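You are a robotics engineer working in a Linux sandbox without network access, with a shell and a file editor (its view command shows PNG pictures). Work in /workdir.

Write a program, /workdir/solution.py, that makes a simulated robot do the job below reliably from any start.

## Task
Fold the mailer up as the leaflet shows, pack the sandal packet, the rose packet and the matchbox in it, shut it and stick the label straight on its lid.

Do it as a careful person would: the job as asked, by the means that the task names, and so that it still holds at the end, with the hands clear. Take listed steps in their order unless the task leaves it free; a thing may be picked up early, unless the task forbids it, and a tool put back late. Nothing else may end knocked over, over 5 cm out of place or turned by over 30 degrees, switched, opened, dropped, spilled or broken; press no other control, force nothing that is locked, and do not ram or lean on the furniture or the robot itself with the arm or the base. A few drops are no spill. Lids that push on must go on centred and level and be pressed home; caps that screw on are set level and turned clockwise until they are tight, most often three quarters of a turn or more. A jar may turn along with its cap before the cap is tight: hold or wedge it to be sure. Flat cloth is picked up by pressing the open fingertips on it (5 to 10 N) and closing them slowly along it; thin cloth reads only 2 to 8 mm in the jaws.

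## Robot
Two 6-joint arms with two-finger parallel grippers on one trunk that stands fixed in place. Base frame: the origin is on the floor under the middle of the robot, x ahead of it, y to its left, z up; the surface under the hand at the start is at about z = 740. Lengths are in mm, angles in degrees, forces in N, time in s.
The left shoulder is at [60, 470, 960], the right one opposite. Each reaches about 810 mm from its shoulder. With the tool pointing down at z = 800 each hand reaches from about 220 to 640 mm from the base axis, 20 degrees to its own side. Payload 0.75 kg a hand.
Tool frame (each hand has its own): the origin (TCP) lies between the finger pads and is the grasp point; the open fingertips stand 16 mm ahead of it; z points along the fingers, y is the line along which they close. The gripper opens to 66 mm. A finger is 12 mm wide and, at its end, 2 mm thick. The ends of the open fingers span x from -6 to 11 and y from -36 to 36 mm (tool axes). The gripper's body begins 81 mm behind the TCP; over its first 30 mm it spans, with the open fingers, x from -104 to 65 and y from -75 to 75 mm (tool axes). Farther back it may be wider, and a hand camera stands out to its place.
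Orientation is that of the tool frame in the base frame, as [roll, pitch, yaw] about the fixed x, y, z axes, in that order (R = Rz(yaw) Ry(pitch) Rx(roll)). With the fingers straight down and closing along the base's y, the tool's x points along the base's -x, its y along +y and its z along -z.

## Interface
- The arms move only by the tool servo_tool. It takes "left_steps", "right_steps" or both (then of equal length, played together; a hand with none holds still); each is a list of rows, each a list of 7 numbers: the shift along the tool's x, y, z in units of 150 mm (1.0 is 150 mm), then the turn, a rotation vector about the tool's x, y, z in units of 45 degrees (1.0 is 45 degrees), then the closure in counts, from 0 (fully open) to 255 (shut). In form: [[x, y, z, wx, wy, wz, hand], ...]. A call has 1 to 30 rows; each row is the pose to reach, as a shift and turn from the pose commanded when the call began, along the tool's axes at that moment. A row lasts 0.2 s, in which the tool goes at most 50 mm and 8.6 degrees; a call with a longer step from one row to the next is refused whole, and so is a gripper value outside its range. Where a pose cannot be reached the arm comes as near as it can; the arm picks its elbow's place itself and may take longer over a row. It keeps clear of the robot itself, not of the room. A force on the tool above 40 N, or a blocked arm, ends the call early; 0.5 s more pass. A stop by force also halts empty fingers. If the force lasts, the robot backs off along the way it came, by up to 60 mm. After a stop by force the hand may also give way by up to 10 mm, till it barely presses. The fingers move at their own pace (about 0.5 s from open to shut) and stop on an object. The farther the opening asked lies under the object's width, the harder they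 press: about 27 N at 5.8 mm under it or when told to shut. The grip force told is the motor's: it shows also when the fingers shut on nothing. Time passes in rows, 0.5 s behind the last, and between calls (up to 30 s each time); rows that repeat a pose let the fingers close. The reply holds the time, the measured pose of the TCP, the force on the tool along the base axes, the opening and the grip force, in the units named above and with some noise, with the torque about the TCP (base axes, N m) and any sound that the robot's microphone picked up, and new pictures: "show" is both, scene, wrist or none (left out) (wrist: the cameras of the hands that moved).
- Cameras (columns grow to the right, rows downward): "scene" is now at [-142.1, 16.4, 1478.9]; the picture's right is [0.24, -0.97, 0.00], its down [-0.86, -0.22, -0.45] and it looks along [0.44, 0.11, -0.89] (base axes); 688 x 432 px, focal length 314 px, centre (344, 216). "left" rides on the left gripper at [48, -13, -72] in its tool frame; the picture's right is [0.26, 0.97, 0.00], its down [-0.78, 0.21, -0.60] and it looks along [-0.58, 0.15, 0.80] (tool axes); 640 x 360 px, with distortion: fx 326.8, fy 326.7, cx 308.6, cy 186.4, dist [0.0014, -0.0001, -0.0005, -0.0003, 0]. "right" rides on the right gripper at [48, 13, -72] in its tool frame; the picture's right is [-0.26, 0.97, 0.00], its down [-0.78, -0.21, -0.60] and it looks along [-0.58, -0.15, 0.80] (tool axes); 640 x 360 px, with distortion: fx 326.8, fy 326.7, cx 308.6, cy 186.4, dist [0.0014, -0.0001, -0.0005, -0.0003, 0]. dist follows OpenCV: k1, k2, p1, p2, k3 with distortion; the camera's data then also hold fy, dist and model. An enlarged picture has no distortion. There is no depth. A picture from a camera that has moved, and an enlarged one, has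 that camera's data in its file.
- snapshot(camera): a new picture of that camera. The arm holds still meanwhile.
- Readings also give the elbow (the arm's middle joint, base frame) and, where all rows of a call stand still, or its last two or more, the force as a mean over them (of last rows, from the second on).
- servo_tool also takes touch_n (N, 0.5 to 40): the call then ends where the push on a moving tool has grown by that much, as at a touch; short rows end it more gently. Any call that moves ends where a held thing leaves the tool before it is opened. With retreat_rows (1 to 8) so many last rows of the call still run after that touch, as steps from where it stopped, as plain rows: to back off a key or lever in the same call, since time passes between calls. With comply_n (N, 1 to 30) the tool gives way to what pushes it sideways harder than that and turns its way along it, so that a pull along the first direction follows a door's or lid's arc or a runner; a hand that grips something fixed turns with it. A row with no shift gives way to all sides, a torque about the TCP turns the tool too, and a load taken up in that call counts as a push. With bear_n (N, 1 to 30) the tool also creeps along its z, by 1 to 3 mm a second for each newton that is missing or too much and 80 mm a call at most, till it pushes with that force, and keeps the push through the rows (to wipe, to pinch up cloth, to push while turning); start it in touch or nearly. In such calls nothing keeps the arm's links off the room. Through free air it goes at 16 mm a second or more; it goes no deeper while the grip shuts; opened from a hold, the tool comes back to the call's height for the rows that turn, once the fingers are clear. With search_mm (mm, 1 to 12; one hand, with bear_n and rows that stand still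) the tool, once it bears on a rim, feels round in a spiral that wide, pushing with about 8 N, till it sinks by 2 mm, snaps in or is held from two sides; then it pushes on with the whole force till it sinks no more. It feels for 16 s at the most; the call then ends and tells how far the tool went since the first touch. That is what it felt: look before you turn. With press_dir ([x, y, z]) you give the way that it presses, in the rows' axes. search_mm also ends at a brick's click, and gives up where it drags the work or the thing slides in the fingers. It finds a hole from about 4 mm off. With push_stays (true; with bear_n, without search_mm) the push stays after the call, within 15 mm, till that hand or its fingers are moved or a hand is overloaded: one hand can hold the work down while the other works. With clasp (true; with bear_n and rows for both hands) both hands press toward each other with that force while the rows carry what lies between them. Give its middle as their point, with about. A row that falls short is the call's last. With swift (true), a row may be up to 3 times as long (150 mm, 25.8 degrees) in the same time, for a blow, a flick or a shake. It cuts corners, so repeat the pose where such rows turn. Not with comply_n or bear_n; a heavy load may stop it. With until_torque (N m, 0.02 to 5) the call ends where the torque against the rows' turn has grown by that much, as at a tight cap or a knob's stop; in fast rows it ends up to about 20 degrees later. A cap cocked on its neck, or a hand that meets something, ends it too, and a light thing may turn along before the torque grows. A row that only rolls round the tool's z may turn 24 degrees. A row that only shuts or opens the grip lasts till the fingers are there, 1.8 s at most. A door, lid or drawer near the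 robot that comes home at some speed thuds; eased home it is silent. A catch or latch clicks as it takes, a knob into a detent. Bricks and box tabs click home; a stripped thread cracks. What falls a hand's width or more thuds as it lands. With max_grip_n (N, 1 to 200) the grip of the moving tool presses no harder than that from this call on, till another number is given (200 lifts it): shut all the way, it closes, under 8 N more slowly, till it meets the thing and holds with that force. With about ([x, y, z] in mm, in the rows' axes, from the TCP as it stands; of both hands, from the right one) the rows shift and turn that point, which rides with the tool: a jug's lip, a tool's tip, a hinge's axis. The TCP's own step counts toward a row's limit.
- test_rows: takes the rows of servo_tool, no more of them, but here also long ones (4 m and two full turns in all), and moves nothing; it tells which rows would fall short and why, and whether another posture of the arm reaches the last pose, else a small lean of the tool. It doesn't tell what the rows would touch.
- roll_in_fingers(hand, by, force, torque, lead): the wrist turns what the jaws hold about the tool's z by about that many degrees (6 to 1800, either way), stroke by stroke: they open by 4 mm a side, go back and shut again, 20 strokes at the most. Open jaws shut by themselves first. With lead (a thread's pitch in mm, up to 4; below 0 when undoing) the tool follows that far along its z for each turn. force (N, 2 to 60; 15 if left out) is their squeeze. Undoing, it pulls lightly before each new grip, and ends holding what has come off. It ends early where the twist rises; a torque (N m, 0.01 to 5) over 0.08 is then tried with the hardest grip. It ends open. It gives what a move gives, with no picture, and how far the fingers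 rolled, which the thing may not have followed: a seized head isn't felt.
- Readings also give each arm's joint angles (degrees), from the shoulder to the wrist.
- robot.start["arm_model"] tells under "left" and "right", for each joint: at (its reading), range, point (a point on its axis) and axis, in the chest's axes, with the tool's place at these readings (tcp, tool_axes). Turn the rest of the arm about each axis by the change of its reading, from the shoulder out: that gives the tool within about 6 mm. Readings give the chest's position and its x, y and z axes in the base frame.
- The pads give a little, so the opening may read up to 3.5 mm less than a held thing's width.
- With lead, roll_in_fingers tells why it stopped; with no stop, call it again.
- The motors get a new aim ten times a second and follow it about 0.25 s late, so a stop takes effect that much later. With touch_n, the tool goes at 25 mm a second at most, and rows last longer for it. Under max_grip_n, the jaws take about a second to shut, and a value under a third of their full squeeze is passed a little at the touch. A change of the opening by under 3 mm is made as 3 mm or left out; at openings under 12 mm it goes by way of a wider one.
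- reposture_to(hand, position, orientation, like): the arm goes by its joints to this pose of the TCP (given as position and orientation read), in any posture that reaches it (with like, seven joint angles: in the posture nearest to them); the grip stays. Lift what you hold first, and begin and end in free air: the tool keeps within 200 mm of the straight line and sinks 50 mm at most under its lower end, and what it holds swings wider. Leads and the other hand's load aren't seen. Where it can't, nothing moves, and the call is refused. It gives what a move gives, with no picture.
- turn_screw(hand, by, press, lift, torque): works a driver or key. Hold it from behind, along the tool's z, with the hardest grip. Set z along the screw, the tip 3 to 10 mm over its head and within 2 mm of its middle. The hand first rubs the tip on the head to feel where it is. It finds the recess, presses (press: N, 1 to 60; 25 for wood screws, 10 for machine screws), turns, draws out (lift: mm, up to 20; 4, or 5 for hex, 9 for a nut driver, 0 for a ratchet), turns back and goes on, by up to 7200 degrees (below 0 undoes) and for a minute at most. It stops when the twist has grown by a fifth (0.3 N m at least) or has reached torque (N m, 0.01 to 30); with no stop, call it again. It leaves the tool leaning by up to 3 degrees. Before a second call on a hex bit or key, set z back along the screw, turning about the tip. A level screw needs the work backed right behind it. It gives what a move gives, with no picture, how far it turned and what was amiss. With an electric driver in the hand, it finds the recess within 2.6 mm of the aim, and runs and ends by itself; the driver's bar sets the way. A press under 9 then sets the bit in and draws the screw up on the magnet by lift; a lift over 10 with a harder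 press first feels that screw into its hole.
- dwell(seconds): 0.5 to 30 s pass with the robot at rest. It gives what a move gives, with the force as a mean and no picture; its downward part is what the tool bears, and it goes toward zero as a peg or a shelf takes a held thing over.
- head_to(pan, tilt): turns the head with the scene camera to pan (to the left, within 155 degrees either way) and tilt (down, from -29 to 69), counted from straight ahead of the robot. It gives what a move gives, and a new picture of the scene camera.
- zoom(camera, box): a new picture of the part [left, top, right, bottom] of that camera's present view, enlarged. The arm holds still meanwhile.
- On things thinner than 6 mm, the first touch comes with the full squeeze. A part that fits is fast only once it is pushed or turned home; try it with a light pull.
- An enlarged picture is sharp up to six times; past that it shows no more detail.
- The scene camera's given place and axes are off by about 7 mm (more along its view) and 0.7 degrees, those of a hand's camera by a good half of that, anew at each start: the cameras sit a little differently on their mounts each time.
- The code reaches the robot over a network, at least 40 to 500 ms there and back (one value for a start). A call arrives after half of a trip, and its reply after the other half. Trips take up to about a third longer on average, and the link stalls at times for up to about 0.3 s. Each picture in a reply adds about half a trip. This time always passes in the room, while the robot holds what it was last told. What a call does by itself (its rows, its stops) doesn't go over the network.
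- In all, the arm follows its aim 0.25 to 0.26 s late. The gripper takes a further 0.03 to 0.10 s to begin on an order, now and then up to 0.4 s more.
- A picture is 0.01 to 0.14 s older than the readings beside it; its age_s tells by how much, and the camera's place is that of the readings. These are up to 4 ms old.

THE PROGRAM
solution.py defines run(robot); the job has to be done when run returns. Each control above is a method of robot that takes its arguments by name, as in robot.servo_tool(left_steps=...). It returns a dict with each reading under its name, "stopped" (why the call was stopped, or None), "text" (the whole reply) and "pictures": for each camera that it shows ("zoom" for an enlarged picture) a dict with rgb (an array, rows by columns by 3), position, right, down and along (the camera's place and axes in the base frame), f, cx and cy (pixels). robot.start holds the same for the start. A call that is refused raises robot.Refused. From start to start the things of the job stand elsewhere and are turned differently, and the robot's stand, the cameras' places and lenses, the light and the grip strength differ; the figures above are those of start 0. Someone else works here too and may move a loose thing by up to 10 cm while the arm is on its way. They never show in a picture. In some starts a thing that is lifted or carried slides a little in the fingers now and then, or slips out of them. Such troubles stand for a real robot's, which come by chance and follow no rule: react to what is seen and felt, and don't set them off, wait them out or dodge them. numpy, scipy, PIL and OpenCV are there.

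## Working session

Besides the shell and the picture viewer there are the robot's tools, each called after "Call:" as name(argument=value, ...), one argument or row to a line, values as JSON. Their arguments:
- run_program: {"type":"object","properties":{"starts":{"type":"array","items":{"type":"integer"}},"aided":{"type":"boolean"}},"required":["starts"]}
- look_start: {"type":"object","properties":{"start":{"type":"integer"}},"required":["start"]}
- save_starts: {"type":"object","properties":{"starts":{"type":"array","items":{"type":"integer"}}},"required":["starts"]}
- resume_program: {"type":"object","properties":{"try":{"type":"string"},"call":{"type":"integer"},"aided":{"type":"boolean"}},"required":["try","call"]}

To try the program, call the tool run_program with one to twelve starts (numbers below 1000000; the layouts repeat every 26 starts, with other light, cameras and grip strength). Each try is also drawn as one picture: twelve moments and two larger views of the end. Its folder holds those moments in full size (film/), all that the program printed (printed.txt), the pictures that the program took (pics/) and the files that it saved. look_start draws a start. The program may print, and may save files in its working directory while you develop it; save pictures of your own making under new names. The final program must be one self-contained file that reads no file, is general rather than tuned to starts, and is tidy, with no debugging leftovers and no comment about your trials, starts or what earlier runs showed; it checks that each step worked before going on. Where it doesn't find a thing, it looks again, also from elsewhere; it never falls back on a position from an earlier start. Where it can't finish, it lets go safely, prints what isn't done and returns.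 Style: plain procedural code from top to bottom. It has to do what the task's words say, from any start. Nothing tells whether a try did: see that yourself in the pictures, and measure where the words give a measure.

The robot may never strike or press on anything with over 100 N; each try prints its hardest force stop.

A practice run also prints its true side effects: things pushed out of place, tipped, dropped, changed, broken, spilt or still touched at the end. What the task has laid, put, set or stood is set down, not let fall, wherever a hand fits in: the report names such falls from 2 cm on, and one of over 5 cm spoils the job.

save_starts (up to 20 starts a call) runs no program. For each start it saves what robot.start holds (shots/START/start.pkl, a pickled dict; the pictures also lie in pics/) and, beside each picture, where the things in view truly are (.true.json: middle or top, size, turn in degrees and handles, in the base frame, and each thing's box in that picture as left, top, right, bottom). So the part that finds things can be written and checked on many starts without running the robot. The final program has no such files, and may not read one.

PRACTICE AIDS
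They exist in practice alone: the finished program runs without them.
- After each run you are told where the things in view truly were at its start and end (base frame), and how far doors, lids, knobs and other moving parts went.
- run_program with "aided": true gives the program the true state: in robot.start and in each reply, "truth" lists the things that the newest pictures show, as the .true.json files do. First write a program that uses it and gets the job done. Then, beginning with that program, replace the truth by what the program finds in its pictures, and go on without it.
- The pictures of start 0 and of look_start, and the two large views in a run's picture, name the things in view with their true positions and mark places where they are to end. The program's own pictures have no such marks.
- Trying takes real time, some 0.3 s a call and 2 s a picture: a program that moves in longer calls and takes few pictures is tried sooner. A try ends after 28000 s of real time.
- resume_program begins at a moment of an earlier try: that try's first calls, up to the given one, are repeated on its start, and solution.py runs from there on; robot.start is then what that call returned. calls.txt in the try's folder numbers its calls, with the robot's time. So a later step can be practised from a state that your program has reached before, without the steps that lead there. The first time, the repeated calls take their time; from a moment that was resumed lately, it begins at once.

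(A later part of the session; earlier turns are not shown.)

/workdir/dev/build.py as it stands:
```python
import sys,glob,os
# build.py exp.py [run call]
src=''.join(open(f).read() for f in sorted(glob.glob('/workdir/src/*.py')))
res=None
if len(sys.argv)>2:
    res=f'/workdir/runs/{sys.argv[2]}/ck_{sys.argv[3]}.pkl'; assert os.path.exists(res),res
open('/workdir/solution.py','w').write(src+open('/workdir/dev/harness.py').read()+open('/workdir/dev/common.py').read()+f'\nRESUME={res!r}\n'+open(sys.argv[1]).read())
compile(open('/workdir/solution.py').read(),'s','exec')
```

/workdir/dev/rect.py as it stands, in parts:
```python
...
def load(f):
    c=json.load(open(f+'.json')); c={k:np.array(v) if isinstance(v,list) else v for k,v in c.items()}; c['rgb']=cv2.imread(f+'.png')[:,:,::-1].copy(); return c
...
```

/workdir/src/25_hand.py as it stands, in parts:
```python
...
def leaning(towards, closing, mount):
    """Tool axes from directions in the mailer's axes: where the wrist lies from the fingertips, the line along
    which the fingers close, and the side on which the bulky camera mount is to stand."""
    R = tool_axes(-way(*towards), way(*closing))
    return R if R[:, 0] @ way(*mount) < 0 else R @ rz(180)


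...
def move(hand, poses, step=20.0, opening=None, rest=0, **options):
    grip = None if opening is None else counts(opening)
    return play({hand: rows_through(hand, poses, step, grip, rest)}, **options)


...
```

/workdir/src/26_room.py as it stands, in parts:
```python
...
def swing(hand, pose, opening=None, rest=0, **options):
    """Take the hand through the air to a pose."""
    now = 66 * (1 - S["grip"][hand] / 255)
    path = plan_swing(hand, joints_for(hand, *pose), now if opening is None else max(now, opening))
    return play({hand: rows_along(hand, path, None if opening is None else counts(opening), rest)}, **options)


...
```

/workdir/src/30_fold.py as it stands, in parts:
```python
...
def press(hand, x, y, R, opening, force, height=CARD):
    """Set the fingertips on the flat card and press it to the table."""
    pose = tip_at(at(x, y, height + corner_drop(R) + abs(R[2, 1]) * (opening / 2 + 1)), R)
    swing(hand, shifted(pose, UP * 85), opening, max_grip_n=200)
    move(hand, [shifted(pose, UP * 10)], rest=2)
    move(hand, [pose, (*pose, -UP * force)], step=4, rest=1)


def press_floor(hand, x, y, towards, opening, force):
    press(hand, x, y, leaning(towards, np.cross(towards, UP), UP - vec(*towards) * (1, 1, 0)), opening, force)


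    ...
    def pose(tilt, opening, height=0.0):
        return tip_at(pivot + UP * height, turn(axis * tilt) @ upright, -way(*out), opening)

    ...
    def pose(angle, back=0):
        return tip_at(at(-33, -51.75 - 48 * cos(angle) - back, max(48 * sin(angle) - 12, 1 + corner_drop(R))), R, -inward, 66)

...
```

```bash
        return (*tip_at(at(-35, -52 - 34 * cos(angle), 34 * sin(angle)), R, -inward, 40), way(0, sin(angle), cos(angle)) * push)

    move("left", [aim_of("left")], opening=40, rest=2)
    move("left", [pose(a, (a - 80) / 14) for a in np.linspace(85, 130, 6)], step=6, rest=1)
    peek("left")
    wait(8)
    move("left", [pose(a) for a in np.linspace(115, 55, 4)] + [shifted(pose(55), way(-30, 0, 70))], step=10)
    S["angles"]["front"] = 76


def crease_walls():
    before, flat = dict(S["angles"]), S["angles"]["back"] < 50
    press_floor("right", *((45, 22, (0.7, 0, 1), 36) if flat else (45, -5, (0.7, -0.1, 1), 24)), 14)
    raise_front_wall()
    if flat:
        let_go("right")
        crease_back_wall()
        press_floor("right", 45, -5, (0.7, -0.1, 1), 24, 14)
    crease_front_wall()
    let_go("right")
    park(*HANDS)
    S["angles"] = before
    look({"front": (76, 15), "back": (62, 15)})


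def fold_ear(hand, wall):
    """Sweep an ear in with a fingertip, far past square, so that it springs back to about square."""
    s = -SIDE[hand]
    end, opening, lean, last = (1, 50, 0, 40) if wall == "back" else (-1, 0, 0.12, 36)
    R = leaning((0.5 * s, lean, 1), (0, 1, 0), (-s, 0, 0))

    def pose(x, y, z=17):
        return tip_at(at(s * x, end * y, z), R, way(0, end, 0), opening)

    arc = [(121, 56), (114, 41), (103, 31), (89, 28), (77, 29), (68, last - 6), (63, last)]
    swing(hand, pose(180, 78, 70), opening, max_grip_n=200)
    move(hand, [pose(155, 78), pose(123, 78)], step=12)
    move(hand, [pose(*p) for p in arc], step=8, rest=2)
    peek(hand)
    wait(8)
    move(hand, [pose(*p) for p in arc[-2:1:-1]] + [pose(130, 28, 30), pose(160, 28, 85)], step=12)


def open_ears(hand):
    return [wall for wall in ("back", "front") if S["angles"][f"{hand} {wall} ear"] < 72]


def fold_ears(hand):
    s, walls = -SIDE[hand], open_ears(hand)
    press_floor(other(hand), -120 * s, -8, (-0.15 * s, -0.05, 1), 60, 12)
    for wall in walls:
        fold_ear(hand, wall)
    let_go(other(hand))
    look({**{f"{hand} {wall} ear": (86, 15) for wall in walls}, **{wall: (S["angles"][wall], 6) for wall in ("front", "back")}})


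def hold_floor(hand):
    s = -SIDE[hand]
    press_floor(hand, 28 * s, -2, (0.45 * s, -0.05, 1), 40, 14)


def pry_side(hand):
    s = -SIDE[hand]
    pry(hand, (185 * s, -22), (s, 0, 0), 47, (0, -1, 0), max(0, S["angles"][hand + " inner"]), 28, 8)
    look({hand + " inner": (11, 8)})


def raise_side(hand):
    """Lift the side's pried end on a finger pad and push its outer wall up against the ears."""
    s = -SIDE[hand]
    R, inward = leaning((0.45 * s, -0.2, 1), (1, 0, 0), (0, 1, 0)), way(-s, 0, 0)

    def pose(x, z):
        return tip_at(at(s * x, -24, z + corner_drop(R)), R, -inward, 66)

    hold_floor(other(hand))
    swing(hand, pose(198, 70), 66, max_grip_n=200)
    move(hand, [pose(198, 10), pose(196, 1.5)], step=10, rest=1)
    path = [(186, 1), (180, 4), (172, 14), (160, 30), (145, 44), (128, 50), (108, 46), (95, 40), (84, 38)]
    move(hand, [(*pose(x, z), inward * 1.5) for x, z in path], step=6, rest=1)
    peek(hand)
    wait(5)
    move(hand, [pose(110, 40), pose(135, 45), pose(145, 100)], step=12)
    let_go(other(hand))
    look({hand + " outer": (50, 20), hand + " inner": (12, 5), **{wall: (S["angles"][wall], 4) for wall in ("front", "back")}})


def pinch_front_wall(hand):
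    """Take the front wall by its faces and stand it up."""
    s = -SIDE[hand]
    R = leaning((0.15 * s, -cos(87), 1), (0, 1, 0), (s, 0, 0))

    def pose(angle, z=20):
        return tip_at(at(25 * s, -51 - 30 * cos(angle), z), R)

    start = S["angles"]["front"]
    swing(hand, pose(start, 95), 34, max_grip_n=200)
    move(hand, [pose(start, 60), pose(start)], step=10, rest=1)
    move(hand, [pose(88)], opening=0, rest=5, max_grip_n=15)
    move(hand, [(*pose(88), -UP * 6)], step=4, rest=1)


def release(hand, opening, away):
    """Ease off, open, and take the hand that way."""
    pose = aim_of(hand)
    move(hand, [pose], step=4, rest=1)
    move(hand, [pose], opening=opening, rest=2, max_grip_n=200)
    move(hand, [shifted(pose, away)], step=15)


def stand_walls(hand):
    """With the front wall held upright, draw the back wall up by one fingertip on its ear's top edge, till the
    other fingertip comes down on the front ear. The two then hold both walls."""
    s = -SIDE[hand]

    def contact(wall, angle):
        end, t = (1, 0.15) if wall == "back" else (-1, 0.5)
        return folded(f"{hand} {wall} ear", {**S["angles"], wall: angle}, (s * (105.5 + 24.8 * t), end * (96 - 14 * t), CARD / 2))

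    a, b = contact("front", 87), contact("back", 87)
    span, middle = (b - a) * (0, 1, 1), (a[0] + b[0]) / 2
    R = leaning(np.cross((1, 0, 0), unit(span)) + (0.3 * s, 0, 0), span, (-s, 0, 0))
    opening, start = np.linalg.norm(span) - 3, S["angles"]["back"]

    def pose(back, push, lift=0.0):
        b = vec(middle, *contact("back", back)[1:])
        strut = unit(vec(middle, 51, 0) - b)
        return (*tip_at(at(*(b - span / 2)) + UP * lift, R), way(*strut) * push - way(0, 1, 0) * min(push, (back - start) / 30))

    pinch_front_wall(other(hand))
    swing(hand, shifted(pose(start, 0), way(s * 30, -15, 50)), opening, max_grip_n=200)
    move(hand, [pose(start, 0, 10)], step=10, rest=2)
    move(hand, [pose(start, 0), pose(start, 5)], step=3, rest=1)
    peek(hand)
    move(hand, [pose(b, 5) for b in np.linspace(start, 86, 9)[1:]], step=3, rest=1)
    move(hand, [(*pose(87, 0)[:2], -UP * 8)], step=3, rest=2)
    peek(hand)
    S["angles"].update(front=87, back=87)
    release(other(hand), 24, way(0, -15, 80))


def side_grasp(hand, height):
    return tip_at(at(-SIDE[hand] * 83.3, -3, height), leaning((0, -0.22, 1), (1, 0, 0), (0, -1, 0)))


def roll_side(hand):
    """Roll the side's inner wall over the ears with one finger while the other backs the outer wall; then pinch
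    both lightly and slide down them, which draws the tab into its slot."""
    s = -SIDE[hand]
    R, inward = side_grasp(hand, 0)[1], way(-s, 0, 0)

    def row(outer, fold):
        creases = {hand + " outer": outer, hand + " top": fold / 2, hand + " inner": fold / 2}
        tip, under = folded(hand + " inner", creases, [(s * 174, -3, 0), (s * 174, -3, 1)])
        opening = np.clip(88.5 - s * tip[0], 0, 44) if fold > 90 else 44
        return joints_for(hand, *tip_at(at(*tip), R, inward, opening)), counts(opening), way(*(under - tip)) * 1.5

    start = forward(hand, row(20, 20)[0] + S["offset"][hand])
    swing(hand, shifted(start, UP * 60), 44, max_grip_n=200)
    move(hand, [start], step=12)
    play({hand: [row(o, 20) for o in np.linspace(20, 72, 12)] + [row(o, f) for o, f in np.linspace((74, 25), (86, 60), 7)]})
    peek(hand)
    play({hand: [row(86 + max(0, f - 120) / 15, f) for f in np.r_[np.linspace(65, 180, 27), 180, 180]]})
    peek(hand)
    move(hand, [side_grasp(hand, 16)], opening=0, rest=8, max_grip_n=3)
    move(hand, [side_grasp(hand, 7)], step=1, rest=2)
    peek(hand)


def click_side(hand):
    """Press the side's top strip down till its tab clicks home."""
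    pose, clicks = side_grasp(hand, 50), S["clicks"]
    move(hand, [shifted(pose, UP * 10)], opening=0, rest=3)
    move(hand, [pose], step=4)
    for force in range(4, 20, 3):
        if S["clicks"] == clicks:
            move(hand, [(*pose, -UP * force)], step=4, rest=1)
            peek(hand)
    let_go(hand)


def lock_side(hand):
    """Close one side of the tray. Till a side is locked, the other hand must hold the front and back walls upright."""
    holder, clicks, before = other(hand), S["clicks"], dict(S["angles"])
    if S["locked"]:
        hold_floor(holder)
    else:
        stand_walls(holder)
    roll_side(hand)
    release(hand, 22, way(0, -10, 62))
    if S["clicks"] == clicks:
        click_side(hand)
    let_go(holder)
    shut = {"front": (88, 5), "back": (88, 5), hand + " outer": (90, 8), hand + " top": (87, 15), hand + " inner": (93, 15),
            hand + " front ear": (89, 1), hand + " back ear": (89, 1)}
    S["angles"].update({name: angle for name, (angle, _) in shut.items()})
    park(*HANDS)
    S["angles"] = before
    look({**shut, **{f"{holder} {wall} ear": (before[f"{holder} {wall} ear"], 5) for wall in ("front", "back")}})
    if S["clicks"] > clicks and S["angles"][hand + " outer"] > 82:
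        S["locked"].append(hand)
E
cat > src/40_pack.py <<'E'


# ---------------------------------------------------------------- the goods

BERTHS = {"sandal packet": -36, "rose packet": 36, "matchbox": 0}
GENTLE = 9
PACKING_HOLDS = [(flip, lean, 0) for lean in (15, 20, 25, 10) for flip in (0, 1)]
ALL_HOLDS = sorted(((flip, lean, sideways) for flip in (0, 1) for lean in range(-40, 41, 5) for sideways in (0, -8, 8, -14, 14)),
                   key=lambda hold: abs(hold[1]) + 3 * abs(hold[2]))


def good_grasp(pose, hold, height=0.0):
    """TCP pose that holds a good across its width. hold is (half turns, lean along it, lean across it)."""
    flip, lean, sideways = hold
    R = rz(pose[2] + 180 * flip) @ ry(sideways) @ rx(lean) @ tool_axes(-UP, vec(1, 0, 0))
    return tip_at(place(pose, (0, 0, height + 8 + 10 * abs(sin(sideways)))), R)


def can_hold(name, pose, hold, things):
    return (all(reachable("right", *good_grasp(pose, hold, z)) for z in (0, 60))
            and room_for("right", joints_for("right", *good_grasp(pose, hold)), GOODS[name][0] + 14, things) > 2)


def holds_for(name, pose, holds):
    things = obstacles(name)
    return (hold for hold in holds if can_hold(name, pose, hold, things))


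def pick(name, hold):
    """Lift a good, if the hand's camera still shows it in its place. Tells whether it is in the hand."""
    pose, (width, _, height) = S["goods"][name], GOODS[name]
    swing("right", good_grasp(pose, hold, 60), width + 16, max_grip_n=200)
    move("right", [good_grasp(pose, hold, height + 4)], step=12, rest=2, show="wrist")
    seen = find_thing(hand_view("right"), name, CARD / 2, pose, 0.45)
    note("  hover", name, S["share"], None if seen is None else seen - pose)
    if seen is not None and np.linalg.norm(seen - pose) < 9:
        move("right", [good_grasp(pose, hold)], step=8, rest=2)
        move("right", [good_grasp(pose, hold)], opening=0, rest=6, max_grip_n=GENTLE)
        note(name, state("right"), S["reply"]["right_grasp_force"])
        S["carrying"] = name
        move("right", [good_grasp(pose, hold, 6), good_grasp(pose, hold, 30)], step=10)
    return still_holds(name)


def still_holds(name):
    if abs(opening_of("right") - GOODS[name][0]) > 6 or S["reply"]["right_grasp_force"] < 2:
        S["carrying"] = None
    return S["carrying"] == name


def set_down(name, pose, hold, opening, aside=0.0):
    """Lower the held good till it stands, open, and lift the hand."""
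    move("right", [good_grasp(pose, hold, 12)], step=10)
    move("right", [good_grasp(pose, hold, 1), (*good_grasp(pose, hold, 0), -UP)], step=4, rest=2)
    note(name, state("right"))
    S["carrying"], S["goods"][name] = None, pose
    move("right", [shifted(good_grasp(pose, hold, 1), aside)], opening=opening, rest=2, max_grip_n=200)
    move("right", [shifted(good_grasp(pose, hold, z), aside) for z in (20, 64)], step=12)


def find_goods(names):
    park(*HANDS)
    for name in names:
        S["goods"][name] = find_on_table(name, S["goods"].get(name))


def berth(x, y=4):
    return vec(*at(x, y, 0)[:2], S["box"][2])


def spread_packets():
    """Part the two packets with the backs of the fingers, to make room between them."""
    hold = (0, 15, 0)
    swing("right", good_grasp(berth(0), hold, 64), 10, rest=1, max_grip_n=200)
    move("right", [good_grasp(berth(0), hold, CARD)], step=10, rest=1)
    play({"right": [(S["aim"]["right"], counts(o), np.zeros(3)) for o in (20, 26, 32, 38, 42, 42, 42, 34, 34)]})
    move("right", [good_grasp(berth(0), hold, 64)], step=12)


def is_packed(name):
    """Whether the good's colour shows inside the tray."""
    inside = place(S["box"], [(x, y, GOODS[name][2]) for x in range(-76, 77, 3) for y in range(-46, 47, 3)])
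    cam = scene_view(inside)
    area = np.nansum(sample(likeness(cam["rgb"], name), project(cam, inside))) * 9
    note("  packed?", name, area / GOODS[name][0] / GOODS[name][1], goods_in_box())
    return area > 0.45 * GOODS[name][0] * GOODS[name][1]


def pack(name):
    """Carry a good over the tray's right side into its berth."""
    find_goods([name])
    hold = next(holds_for(name, S["goods"][name], PACKING_HOLDS), None)
    if hold is None:
        put_aside(name)
    elif pick(name, hold):
        inside, goal = (0, *hold[1:]), berth(BERTHS[name])
        swing("right", good_grasp(berth(150, -10), inside, 60))
        if still_holds(name):
            move("right", [good_grasp(goal, inside, 60)], step=25, rest=1)
        if still_holds(name):
            set_down(name, goal, inside, GOODS[name][0] + 5, way(-np.sign(BERTHS[name]) * 1.5, 0, 0))
    look()
    if is_packed(name):
        S["packed"].append(name)
        del S["goods"][name]
E
cat > src/50_shut.py <<'E'


# ---------------------------------------------------------------- the lid

HELD_LID = -7
LID_TOP = 49.0


def on_lid(x, along, lid=HELD_LID):
    """A point in the lid's plane, so far from its hinge, in the mailer's axes."""
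    return folded("lid", {**S["angles"], "lid": lid}, (x, 99 + along, CARD / 2))


def hold_lid(hand):
    """Pinch the upright lid from above and press the tray to the table by it."""
    s = -SIDE[hand]
    R = leaning((0.65 * s, 0, 1), (0, 1, 0), (s, 0, 0))
    pose = tip_at(at(*on_lid(20 * s, 84, S["angles"]["lid"] - 2)), R)
    swing(hand, shifted(pose, -R[:, 2] * 90), 34, max_grip_n=200)
    move(hand, [pose], step=12, rest=2)
    move(hand, [pose], opening=0, rest=3)
    pose = tip_at(at(*on_lid(20 * s, 84)), turn(way(1, 0, 0) * HELD_LID) @ R)
    move(hand, [pose, (*pose, way(*unit(on_lid(0, 0) - on_lid(0, 50))) * 10)], step=4, rest=1)


def withdraw(hand, opening, distance):
    release(hand, opening, -aim_of(hand)[1][:, 2] * distance)


def crease_wing(hand):
    """Sweep a wing of the held lid in with the closed fingertips, far past square."""
    s, name = -SIDE[hand], hand + " wing"
    last = 152 if S["angles"][name] < 60 else 152 + 1.6 * (90 - S["angles"][name])

    def pose(wing, off=0.0, up=0.0):
        spot = folded(name, {**S["angles"], "lid": HELD_LID, name: wing}, (s * 106, 171, -4 - off))
        R = leaning((s * 0.5, -0.4 * np.clip((wing - 60) / 80, 0, 1), 1), (0, 1, 0), (-s, 0, 0))
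        return tip_at(at(*spot) + UP * up, R)

    hold_lid(other(hand))
    swing(hand, shifted(pose(0, 22), way(s * 50, 0, 30)), 0, max_grip_n=200)
    move(hand, [pose(0, 22), pose(0, 5)], step=10)
    move(hand, [(*pose(w), way(-s * sin(w), -cos(w), 0) * 1.4) for w in np.linspace(0, min(last, 166), 11)], step=6, rest=1)
    peek(hand)
    wait(8)
    move(hand, [pose(w) for w in (130, 110, 90)] + [pose(75, 10), pose(75, 60, 30)], step=12)
    before, S["angles"][name] = S["angles"][name], 90
    park(hand)
    withdraw(other(hand), 30, 90)
    park(other(hand))
    S["angles"][name] = before
    look({name: (90, 15), "lid": (S["angles"]["lid"], 4)})


def turn_tuck():
    """Take the tuck flap by its faces and turn it forward about its crease, leaning on the lid meanwhile."""
    def pose(tuck, lid):
        a, b = folded("tuck", {**S["angles"], "lid": lid, "tuck": tuck}, [(30, 212, CARD / 2), (30, 222, CARD / 2)])
        return tip_at(at(*a), leaning(b - a, np.cross(b - a, (1, 0, 0)), (-1, 0, 0)))

    first, lid = S["angles"]["tuck"], S["angles"]["lid"]
    start = pose(first, lid)
    swing("right", shifted(start, -start[1][:, 2] * 50), 36, max_grip_n=200)
    move("right", [start], step=10, rest=2)
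    move("right", [start], opening=0, rest=3)
    move("right", [(*start, -UP * 7)], step=4)
    move("right", [(*pose(tuck, max(HELD_LID, lid - 2 - (tuck - first) / 4)), way(0, -0.1, -1) * 7)
                   for tuck in np.linspace(first, 100, 11)[1:]], step=8, rest=1)
    S["angles"].update(lid=HELD_LID, tuck=100)
    peek("right")


def corner_row(lid, tuck, lean, sideways, reach, push, wider=0.0):
    """A row in which the left fingertips pinch lid and tuck flap from outside, the front one so far from their crease."""
    creases = {**S["angles"], "lid": lid, "tuck": tuck}
    front = folded("tuck", creases, (-15, 198 + reach, 0))
    normal, closing, back = vec(0, cos(lid), sin(lid)), vec(0, cos(lean), sin(lean)), vec(0, -sin(lean), cos(lean))
    opening = (folded("lid", creases, (-15, 150, 0)) - front) @ normal / (closing @ normal)
    R = leaning(back - vec(tan(sideways), 0, 0), closing, (1, 0, 0))
    tips = at(*(front + closing * (opening - wider) / 2 + back * 5 * abs(sin(sideways))))
    return joints_for("left", *tip_at(tips, R)), counts(opening + wider), way(0, *push)


def take_corner():
    """Take the tuck flap over with the left hand: one finger behind the lid, the other rolling the flap down."""
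    def row(tuck, push=0.0):
        return corner_row(HELD_LID, tuck, -15, 37, 33, (0, -push))

    start = forward("left", row(100)[0] + S["offset"]["left"])
    swing("left", shifted(start, way(-40, 0, 65)), 44, max_grip_n=200)
    move("left", [shifted(start, UP * 14), shifted(start, UP * 3)], step=8)
    play({"left": [row(100)] * 2 + [row(103, 1)] * 2})
    peek("left")
    withdraw("right", 14, 55)
    play({"left": [row(tuck, 1.5) for tuck in np.linspace(106, 125, 7)]})
    peek("left")
    S["angles"]["tuck"] = 125
    move("right", [shifted(aim_of("right"), way(130, 0, 70))], step=30)
    park("right")


def lower_lid():
    """Lower the lid with its tuck flap pinched in, till the flap is well inside the front wall, and let the flap go."""
    def row(lid):
        lean, sideways, reach = (np.interp(lid, (HELD_LID, 25, 73), ends) for ends in ((-15, 10, 40), (37, 15, -5), (33, 32, 25)))
        return corner_row(lid, 125, lean, sideways, reach, vec(sin(lid), -cos(lid)) * 1.5 - vec(cos(lid), sin(lid)) * 0.6)

    def pose(lid, lean, opening):
        R = leaning((0.1, -tan(lean), 1), (0, cos(lean), sin(lean)), (1, 0, 0))
        return tip_at(at(*folded("lid", {**S["angles"], "lid": lid}, (-15, 198 - 24, 0))), R, way(0, 1, 0), opening)

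    play({"left": [row(lid) for lid in np.linspace(HELD_LID, 73, 30)]})
    peek("left")
    play({"left": [(joints_for("left", *pose(73, lean, o)), counts(o), -UP * 0.6)
                   for lean, o in ((37, 30), (32, 33), (27, 37), (22, 42), (17, 48), (12, 52), (8, 52))]})
    peek("left")
    move("left", [(*pose(lid, lean, 52), -UP * 1.5) for lid, lean in np.linspace((76, 4), (88, -8), 5)], step=5, rest=1)
    peek("left")
    let_go("left")


def press_lid():
    R = leaning((-0.3, 0, 1), (1, 0, 0), (0, 1, 0))

    def pose(lid):
        return tip_at(at(*on_lid(0, 86, lid)) + UP * (CARD / 2 + corner_drop(R)), R)

    start = min(S["angles"]["lid"], 88)
    swing("left", shifted(pose(start), UP * 40), 0, max_grip_n=200)
    move("left", [pose(start - 6)], rest=1)
    move("left", [(*pose(lid), -UP * 1.5) for lid in np.linspace(start, 90, 4)] + [(*pose(91), -UP * 8)], step=3, rest=2)
    peek("left")
    wait(3)
    let_go("left")
    look({"lid": (91, 5), "tuck": (88, 3)})


def shut_lid():
    turn_tuck()
    take_corner()
    lower_lid()
    S["angles"].update(lid=85, tuck=95)
    park("left")
    S["angles"].update(lid=30, tuck=75)
    look({"lid": (86, 15), "tuck": (92, 10)})
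E
cat > src/60_label.py <<'E'


# ---------------------------------------------------------------- the label

def slide_shut_box(goal):
    p, R = tip_at(at(0, -15, LID_TOP + 3), leaning((0, -0.3, 1), (1, 0, 0), (0, 1, 0)))
    swing("left", (p + UP * 60, R), 64, max_grip_n=200)
    move("left", [(p + UP * 8, R)], rest=1)
    move("left", [(p, R), (p, R, -UP * 4)], step=4, rest=1)
    start, change = S["box"], vec(*(goal - S["box"])[:2], wrap(goal[2] - S["box"][2]))
    push = unit(change * (1, 1, 0)) * 1.8 - UP * 4
    move("left", [(place(start + change * t, (0, 0, 0)) + rz(change[2] * t) @ (p - at(0, 0, 0)), rz(change[2] * t) @ R, push)
                  for t in np.linspace(0.2, 1, 5)], step=8, rest=2)
    let_go("left")
    S["box"] = goal
    look()


def label_grasp(pose, hold, height, back=0.0):
    """TCP pose that holds the label's free end by its faces. hold is (half turns, pitch, turn about the upright)."""
    flip, pitch, yaw = hold
    R = rz(pose[2] + yaw) @ tool_axes(vec(0, cos(pitch), -sin(pitch)), UP) @ rz(180 * flip)
    return tip_at(place(pose, (0, -30 - back, height)), R)


def take_label(pose, hold):
    swing("left", label_grasp(pose, hold, FEEDER_TOP + 50, 45), 30, max_grip_n=200)
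    move("left", [label_grasp(pose, hold, FEEDER_TOP, 35), label_grasp(pose, hold, FEEDER_TOP)], step=8, rest=2)
    move("left", [label_grasp(pose, hold, FEEDER_TOP)], opening=0, rest=4)
    peek("left")
    move("left", [label_grasp(pose, hold, height, back) for height, back in ((85, 2), (100, 2), (120, 5), (150, 15))], step=4, rest=2)
    peek("left")


def lay_label(hold):
    spot = vec(*at(20, 1.5, 0)[:2], S["box"][2])

    def pose(slope, lift=0.0):
        return label_grasp(spot, hold, LID_TOP + 70 * sin(slope) + lift, 70 * (cos(slope) - 1))

    swing("left", pose(41, 40))
    move("left", [pose(41, 8)], step=8, rest=2)
    peek("left")
    move("left", [pose(slope) for slope in (41, 20, 5)], step=3, rest=2)
    peek("left")
    presser = leaning((0.75, 0.15, 1), (0, 1, 0), (1, 0, 0))
    press("right", 20, 14, presser, 24, 9, LID_TOP)
    R = pose(5)[1]
    ajar = shifted(pose(5), R[:, 1] * np.sign(R[2, 1]) * 4)
    move("left", [ajar], opening=10, rest=3)
    move("left", [shifted(ajar, way(0, -30, 0))], step=3, rest=1)
    move("left", [shifted(ajar, way(0, -30, 60))])
    park("left")
    for x in (20, 0, 40):
        for y in (-18, 18):
            spot = tip_at(at(x, y, LID_TOP + corner_drop(presser)), presser)
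            move("right", [aim_of("right"), shifted(aim_of("right"), UP * 8), shifted(spot, UP * 8), spot, (*spot, -UP * 6)], step=6)
    let_go("right")
E
cat > src/70_job.py <<'E'


# ---------------------------------------------------------------- the job

def until(done, step, trouble, tries=3):
    """Repeat a step till what is seen and heard bears it out."""
    for _ in range(tries):
        if not done():
            step()
    if not done():
        raise Failed(trouble)


def angle(name):
    return S["angles"][name]


def fold_walls():
    until(lambda: angle("front") > 13, pry_front_wall, "the front wall could not be lifted", 6)
    checkpoint("pried")
    until(lambda: angle("front") > 62 and angle("back") > 50, crease_walls, "the front and back walls do not stand")
    checkpoint("walls")
    for hand in HANDS:
        until(lambda: not open_ears(hand), lambda: fold_ears(hand), f"the {hand} ears are not folded in")
        checkpoint("ears")


def fold_side(hand):
    until(lambda: angle(hand + " inner") > 6, lambda: pry_side(hand), f"the {hand} side could not be lifted", 5)
    until(lambda: angle(hand + " outer") > 35, lambda: raise_side(hand), f"the {hand} side does not stand")
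    checkpoint("side up")
    until(lambda: hand in S["locked"], lambda: lock_side(hand), f"the {hand} side is not locked", 1)
    checkpoint("locked")


def pack_goods():
    for name in GOODS:
        if name == "matchbox":
            spread_packets()
        until(lambda: name in S["packed"], lambda: pack(name), f"the {name} is not packed", 6)
    checkpoint("packed")


def shut_mailer():
    for hand in HANDS:
        until(lambda: angle(hand + " wing") > 84, lambda: crease_wing(hand), f"the lid's {hand} wing is not folded")
    checkpoint("wings")
    until(lambda: angle("lid") > 70, shut_lid, "the lid is not down", 1)
    press_lid()
    checkpoint("shut")
E
sed -i 's/carrying=None, clicks=0)/carrying=None, clicks=0, locked=[], packed=[])/' src/10_base.py
cat >> dev/common.py <<'E'
DEBUG=False
def peek(hand):
    note(' ',inspect.stack()[1].function,state(hand))
    if DEBUG: close('   ',zs=(0,180))
import inspect
E
cat > dev/dry.py <<'E'
# dry.py : run the built solution.py against a perfect fake robot; report joint limits and clearances
import sys,pickle,builtins,inspect,collections
src=open('/workdir/solution.py').read(); exec(src)
def load_ck(f):
    S.clear(); S.update(clicks=0,locked=[],packed=[]); S.update(pickle.load(open(f,'rb'))); S.pop('bias',None)
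seen=set(); SWEPT=[]; ROWS=collections.Counter()
def where(): return '<'.join(f.function for f in inspect.stack(0)[2:] if f.function not in('<module>','move','play','<lambda>','until','experiment','warn'))
def warn(key,*a):
    k=(key,where())
    if k not in seen: seen.add(k); print(' ',k[1],key,*a)
def play(rows,show='none',**o):
    rows=paced({h:led(h,p) for h,p in rows.items()}); n=max(len(r) for r in rows.values()); worst={}; ROWS['rows']+=n; ROWS['calls']+=(n+29)//30
    def bad(key,v,*a):
        if key not in worst or v<worst[key][0]: worst[key]=(round(float(v),1),*a)
    fixed=cKDTree(np.vstack([S['clutter'],[(0,0,-999)]])); transit='swing' in where()
    for k in range(n):
        for h,path in rows.items():
            r=path[min(k,len(path)-1)]; q=r['command']
            for name,v in r.items(): S[name][h]=v
            m=np.minimum(q-JOINT_LOW,JOINT_HIGH-q); m[2]=q[2]-20; m[4]=q[4]-6
            if m.min()<2: bad(h+' joint%d'%m.argmin(),m.min(),q.round(0))
        sp={h:balls_now(h) for h in HANDS}
        d=(np.linalg.norm(sp['left'][0][:,None]-sp['right'][0],axis=2)-sp['left'][1][:,None]-sp['right'][1]).min()
        if d<6: bad('hands',d)
        for h in rows:
            c,r=sp[h]; big=r>12
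            if (c[big,2]-r[big]).min()<TABLE+8: bad(h+' table',(c[big,2]-r[big]).min()-TABLE)
            d=(np.hypot(np.maximum(c[:,0]-190,0),np.maximum(c[:,2]-830,0))-r).min()
            if d<3: bad(h+' plate',d)
            d=(fixed.query(c)[0]-r).min()
            if d<3: bad(h+' clutter',d)
            if not transit: SWEPT.append(np.c_[(c-at(0,0,0))@rz(S['box'][2]),r])
    for k,v in worst.items(): warn(k,*v)
    if 'roll_side' in where(): S['clicks']+=1
    fake()
def fake():
    r={'stopped':None}
    for h in HANDS:
        p,R=forward(h,S['aim'][h]); r.update({h+'_position':p,h+'_orientation':Rotation.from_matrix(R).as_euler('xyz',degrees=True),h+'_opening':37 if S['carrying'] else 66*(1-S['grip'][h]/255),h+'_grasp_force':9,h+'_wrist_force':[0,0,0]})
    S['reply']=r
for f in 'label_shot zoom_on close checkpoint follow_truth wait calibrate shot peek hand_view state'.split(): globals()[f]=lambda *a,**k:None
def note(*a):
    if 'tight' in str(a[0]): warn(a[0],*a[1:])
def look(doubts=None):
    park(*HANDS); S['angles'].update({n:a for n,(a,_) in (doubts or {}).items()})
def find_on_table(name,near=None): return S['label'] if name=='label' else S['goods'][name]
def find_thing(cam,name,base,near=None,least=0): S['share']=1; return near
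def is_packed(name): return np.linalg.norm((S['goods'][name]-S['box'])[:2])<60
def angles(r=None): return ''
def ang(n): return np.nan
DRY=True
if __name__=='__main__':
    load_ck(RESUME)
    if len(sys.argv)>1: S['box']=vec(*map(float,sys.argv[1:4]))
    fake(); experiment(); print('dry run done',dict(ROWS))
E
cat > /tmp/d1.py <<'E'
__name__='x'; exec(open('/workdir/dev/dry.py').read())
import time
for pose in eval(sys.argv[1]):
    load_ck('/workdir/runs/066_start1/ck_34.pkl'); S['clutter']=np.zeros((0,3)); S['goods']={}; S['box']=vec(*pose); seen.clear(); SWEPT.clear(); ROWS.clear(); fake(); t=time.time()
    print(pose)
    fold_walls(); fold_side('right'); fold_side('left'); shut_mailer(); print(dict(ROWS),round(time.time()-t))
pickle.dump(np.vstack(SWEPT),open('/tmp/swept.pkl','wb'))
E
echo "def experiment(): pass" > dev/e0.py; python3 dev/build.py dev/e0.py && python3 /tmp/d1.py "[(355,-60,-90),(355,40,-90),(355,-10,-90)]"
```

```text
(355, -60, -90)
  pry<pry_front_wall<fold_walls left joint1 -4.5 [-57.  73.  31. -20.  94.  31.]
  crease_back_wall<crease_walls<fold_walls left joint1 -0.5 [ -37.   68.   26.  -44.   81. -134.]
  roll_side<lock_side<fold_side hands -1.5
  release<lock_side<fold_side hands -4.2
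  let_go<lock_side<fold_side hands 0.9
  lower_lid<shut_lid<shut_mailer left joint1 -0.8 [-65.  69.  22.  -0.  97.  23.]
  lower_lid<shut_lid<shut_mailer left joint2 -8.8 [-64.  74.  11.  -3. 103.  23.]
  let_go<lower_lid<shut_lid<shut_mailer left joint2 -8.9 [-64.  73.  11.  -3. 103.  23.]
  swing<park<shut_lid<shut_mailer left joint2 -4.6 [-62.  62.  15.  -2. 110.  21.]
{'rows': 2234, 'calls': 211} 3
(355, 40, -90)
  press<crease_back_wall<crease_walls<fold_walls right joint1 -0.3 [34. 68. 37. 32. 63. 26.]
  let_go<crease_back_wall<crease_walls<fold_walls right joint1 -1.6 [34. 70. 37. 31. 63. 25.]
  roll_side<lock_side<fold_side hands -1.5
  release<lock_side<fold_side hands -4.2
  let_go<lock_side<fold_side hands 0.9
  swing<turn_tuck<shut_lid<shut_mailer right joint2 -8.7 [ 53.  60.  11.   3. 112. -34.]
  turn_tuck<shut_lid<shut_mailer right joint2 -8.7 [ 53.  64.  11.   3. 107. -34.]
{'rows': 2231, 'calls': 211} 3
(355, -10, -90)
  roll_side<lock_side<fold_side hands -1.5
  release<lock_side<fold_side hands -4.2
  let_go<lock_side<fold_side hands 0.9
{'rows': 2224, 'calls': 211} 2
```

```bash
cd /workdir && python3 - <<'E'
s=open('src/30_fold.py').read()
s=s.replace('''    press_floor(hand, 28 * s, -2, (0.45 * s, -0.05, 1), 40, 14)
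''','''    press(hand, 28 * s, -6, leaning((0.35 * s, -0.1, 1), (0, 1, 0), (s, 0, 0)), 40, 14)
''')
open('src/30_fold.py','w').write(s)
E
python3 dev/build.py dev/e0.py && python3 /tmp/d1.py "[(355,-40,-90),(345,-45,-90),(340,20,-90),(350,-10,-90)]" && cat > /tmp/z.py <<'E'
import pickle,numpy as np
W=pickle.load(open('/tmp/swept.pkl','rb'))
for top,sgn in ((24,1),(46,1),(77,-1)):
    B=W[W[:,2]-W[:,3]<top]; r=np.sqrt(B[:,3]**2-np.maximum(B[:,2]-top,0)**2)
    out=[]
    for y in range(-160,260,20):
        m=abs(B[:,1]-y)<r+10
        out.append((y,int((sgn*B[m,0]+r[m]).max())) if m.any() else None)
    print(top,sgn,[o for o in out if o])
E
python3 /tmp/z.py
```

```text
(355, -40, -90)
  let_go<lower_lid<shut_lid<shut_mailer left joint2 1.3 [-63.  61.  21.  -3. 106.  23.]
{'rows': 2229, 'calls': 211} 3
(345, -45, -90)
  raise_front_wall<crease_walls<fold_walls left plate 1.7
  let_go<lower_lid<shut_lid<shut_mailer left joint2 1.7 [-64.  61.  22.  -3. 106.  22.]
{'rows': 2232, 'calls': 211} 3
(340, 20, -90)
  pry<pry_front_wall<fold_walls left plate -0.8
  raise_front_wall<crease_walls<fold_walls left plate -3.3
  swing<turn_tuck<shut_lid<shut_mailer right joint2 -8.7 [ 53.  59.  11.   3. 112. -34.]
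  turn_tuck<shut_lid<shut_mailer right joint2 1.6 [ 53.  54.  22.   3. 106. -35.]
  release<withdraw<take_corner<shut_lid<shut_mailer right plate 2.2
  lower_lid<shut_lid<shut_mailer left plate 2.4
{'rows': 2228, 'calls': 211} 3
(350, -10, -90)
{'rows': 2228, 'calls': 211} 3
24 1 [(-120, -23), (-100, -23), (-80, 164), (-60, 164), (-40, 223), (-20, 223), (0, 130), (20, 164), (40, 160), (60, 130), (80, 164), (180, 101), (200, 92)]
46 1 [(-140, -43), (-120, -18), (-100, 176), (-80, 181), (-60, 181), (-40, 250), (-20, 250), (0, 214), (20, 179), (40, 176), (60, 146), (80, 179), (100, 179), (160, 176), (180, 176), (200, 176)]
77 -1 [(-140, 105), (-120, 105), (-100, 253), (-80, 253), (-60, 277), (-40, 277), (-20, 277), (0, 227), (20, 253), (40, 253), (60, 253), (80, 202), (100, 202), (120, 202), (160, -62), (180, -56), (200, -60), (240, -102)]
```

```bash
cd /workdir && python3 - <<'E'
s=open('src/30_fold.py').read()
s=s.replace('''    swing(hand, pose(180, 78, 70), opening, max_grip_n=200)
    move(hand, [pose(155, 78), pose(123, 78)], step=12)''','''    swing(hand, pose(160, 78, 75), opening, max_grip_n=200)
    move(hand, [pose(146, 78, 35), pose(138, 78, 20), pose(123, 78)], step=12)''')
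open('src/30_fold.py','w').write(s)
E
python3 dev/build.py dev/e0.py && python3 /tmp/d1.py "[(352,-10,-90)]" && cat > /tmp/z.py <<'E'
import pickle,numpy as np
np.set_printoptions(precision=0,suppress=True,linewidth=200)
W=pickle.load(open('/tmp/swept.pkl','rb'))
# greedy cover of the outer low balls
B=W[(W[:,2]-W[:,3]<80)&(abs(W[:,0])+W[:,3]>165)]
keep=[]
while len(B):
    k=np.argmax(abs(B[:,0])+B[:,3]-0.6*(B[:,2]-B[:,3])); b=B[k]; keep.append(b)
    dz=np.maximum(0,(b[2]-b[3])-(B[:,2]-B[:,3])); dx=np.maximum(0,abs(B[:,0])+B[:,3]-abs(b[0])-b[3]); dy=np.maximum(0,abs(B[:,1]-b[1])+B[:,3]-b[3]-20)
    B=B[(np.sqrt(dz**2+dx**2+dy**2)>12)|(np.sign(B[:,0])!=np.sign(b[0]))]
print(np.array(sorted(keep,key=lambda b:(b[0]>0,b[1]))))
import pickle
L=pickle.load(open('/workdir/dev/layouts.pkl','rb'))
print([(k,*[int(x) for x in L[k]['label']['centre'][:2]],int(L[k]['label']['yaw'])) for k in L])
E
python3 /tmp/z.py
```

```text
(352, -10, -90)
{'rows': 2224, 'calls': 211} 3
[[-223.  -81.   84.   14.]
 [-166.  -73.   61.   28.]
 [-258.  -38.   88.   22.]
 [-237.  -32.   60.   20.]
 [-223.  -29.   40.   14.]
 [-206.  -25.   14.    7.]
 [-201.    8.   80.   14.]
 [-156.   18.   62.   14.]
 [-223.   40.   83.   14.]
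 [-156.   88.   62.   14.]
 [-166.   92.   84.   20.]
 [ 157.  -83.   62.   14.]
 [ 223.  -81.   84.   14.]
 [ 258.  -38.   88.   22.]
 [ 237.  -32.   60.   20.]
 [ 223.  -29.   40.   14.]
 [ 206.  -25.   14.    7.]
 [ 201.    8.   80.   14.]
 [ 156.   18.   62.   14.]
 [ 223.   40.   83.   14.]
 [ 156.   88.   62.   14.]
 [ 166.   92.   84.   20.]
 [ 163.  184.   63.   22.]]
[(0, 423, 334, -70), (1, 487, 286, -90), (2, 405, 278, -60), (3, 497, 280, -115), (4, 390, 281, -100), (5, 464, 267, -53), (6, 451, 284, -86), (7, 436, 347, -108), (8, 392, 276, -85), (9, 577, 327, -78), (10, 328, 343, -84), (11, 460, 257, -60), (12, 427, 208, -62), (13, 575, 231, -82), (14, 472, 377, -85), (15, 476, 267, -113), (16, 435, 296, -66), (17, 520, 212, -70), (18, 558, 251, -70), (19, 515, 259, -92), (20, 536, 237, -58), (21, 450, 303, -121), (22, 485, 236, -65), (23, 432, 255, -75), (24, 455, 322, -103), (25, 436, 224, -72)]
```

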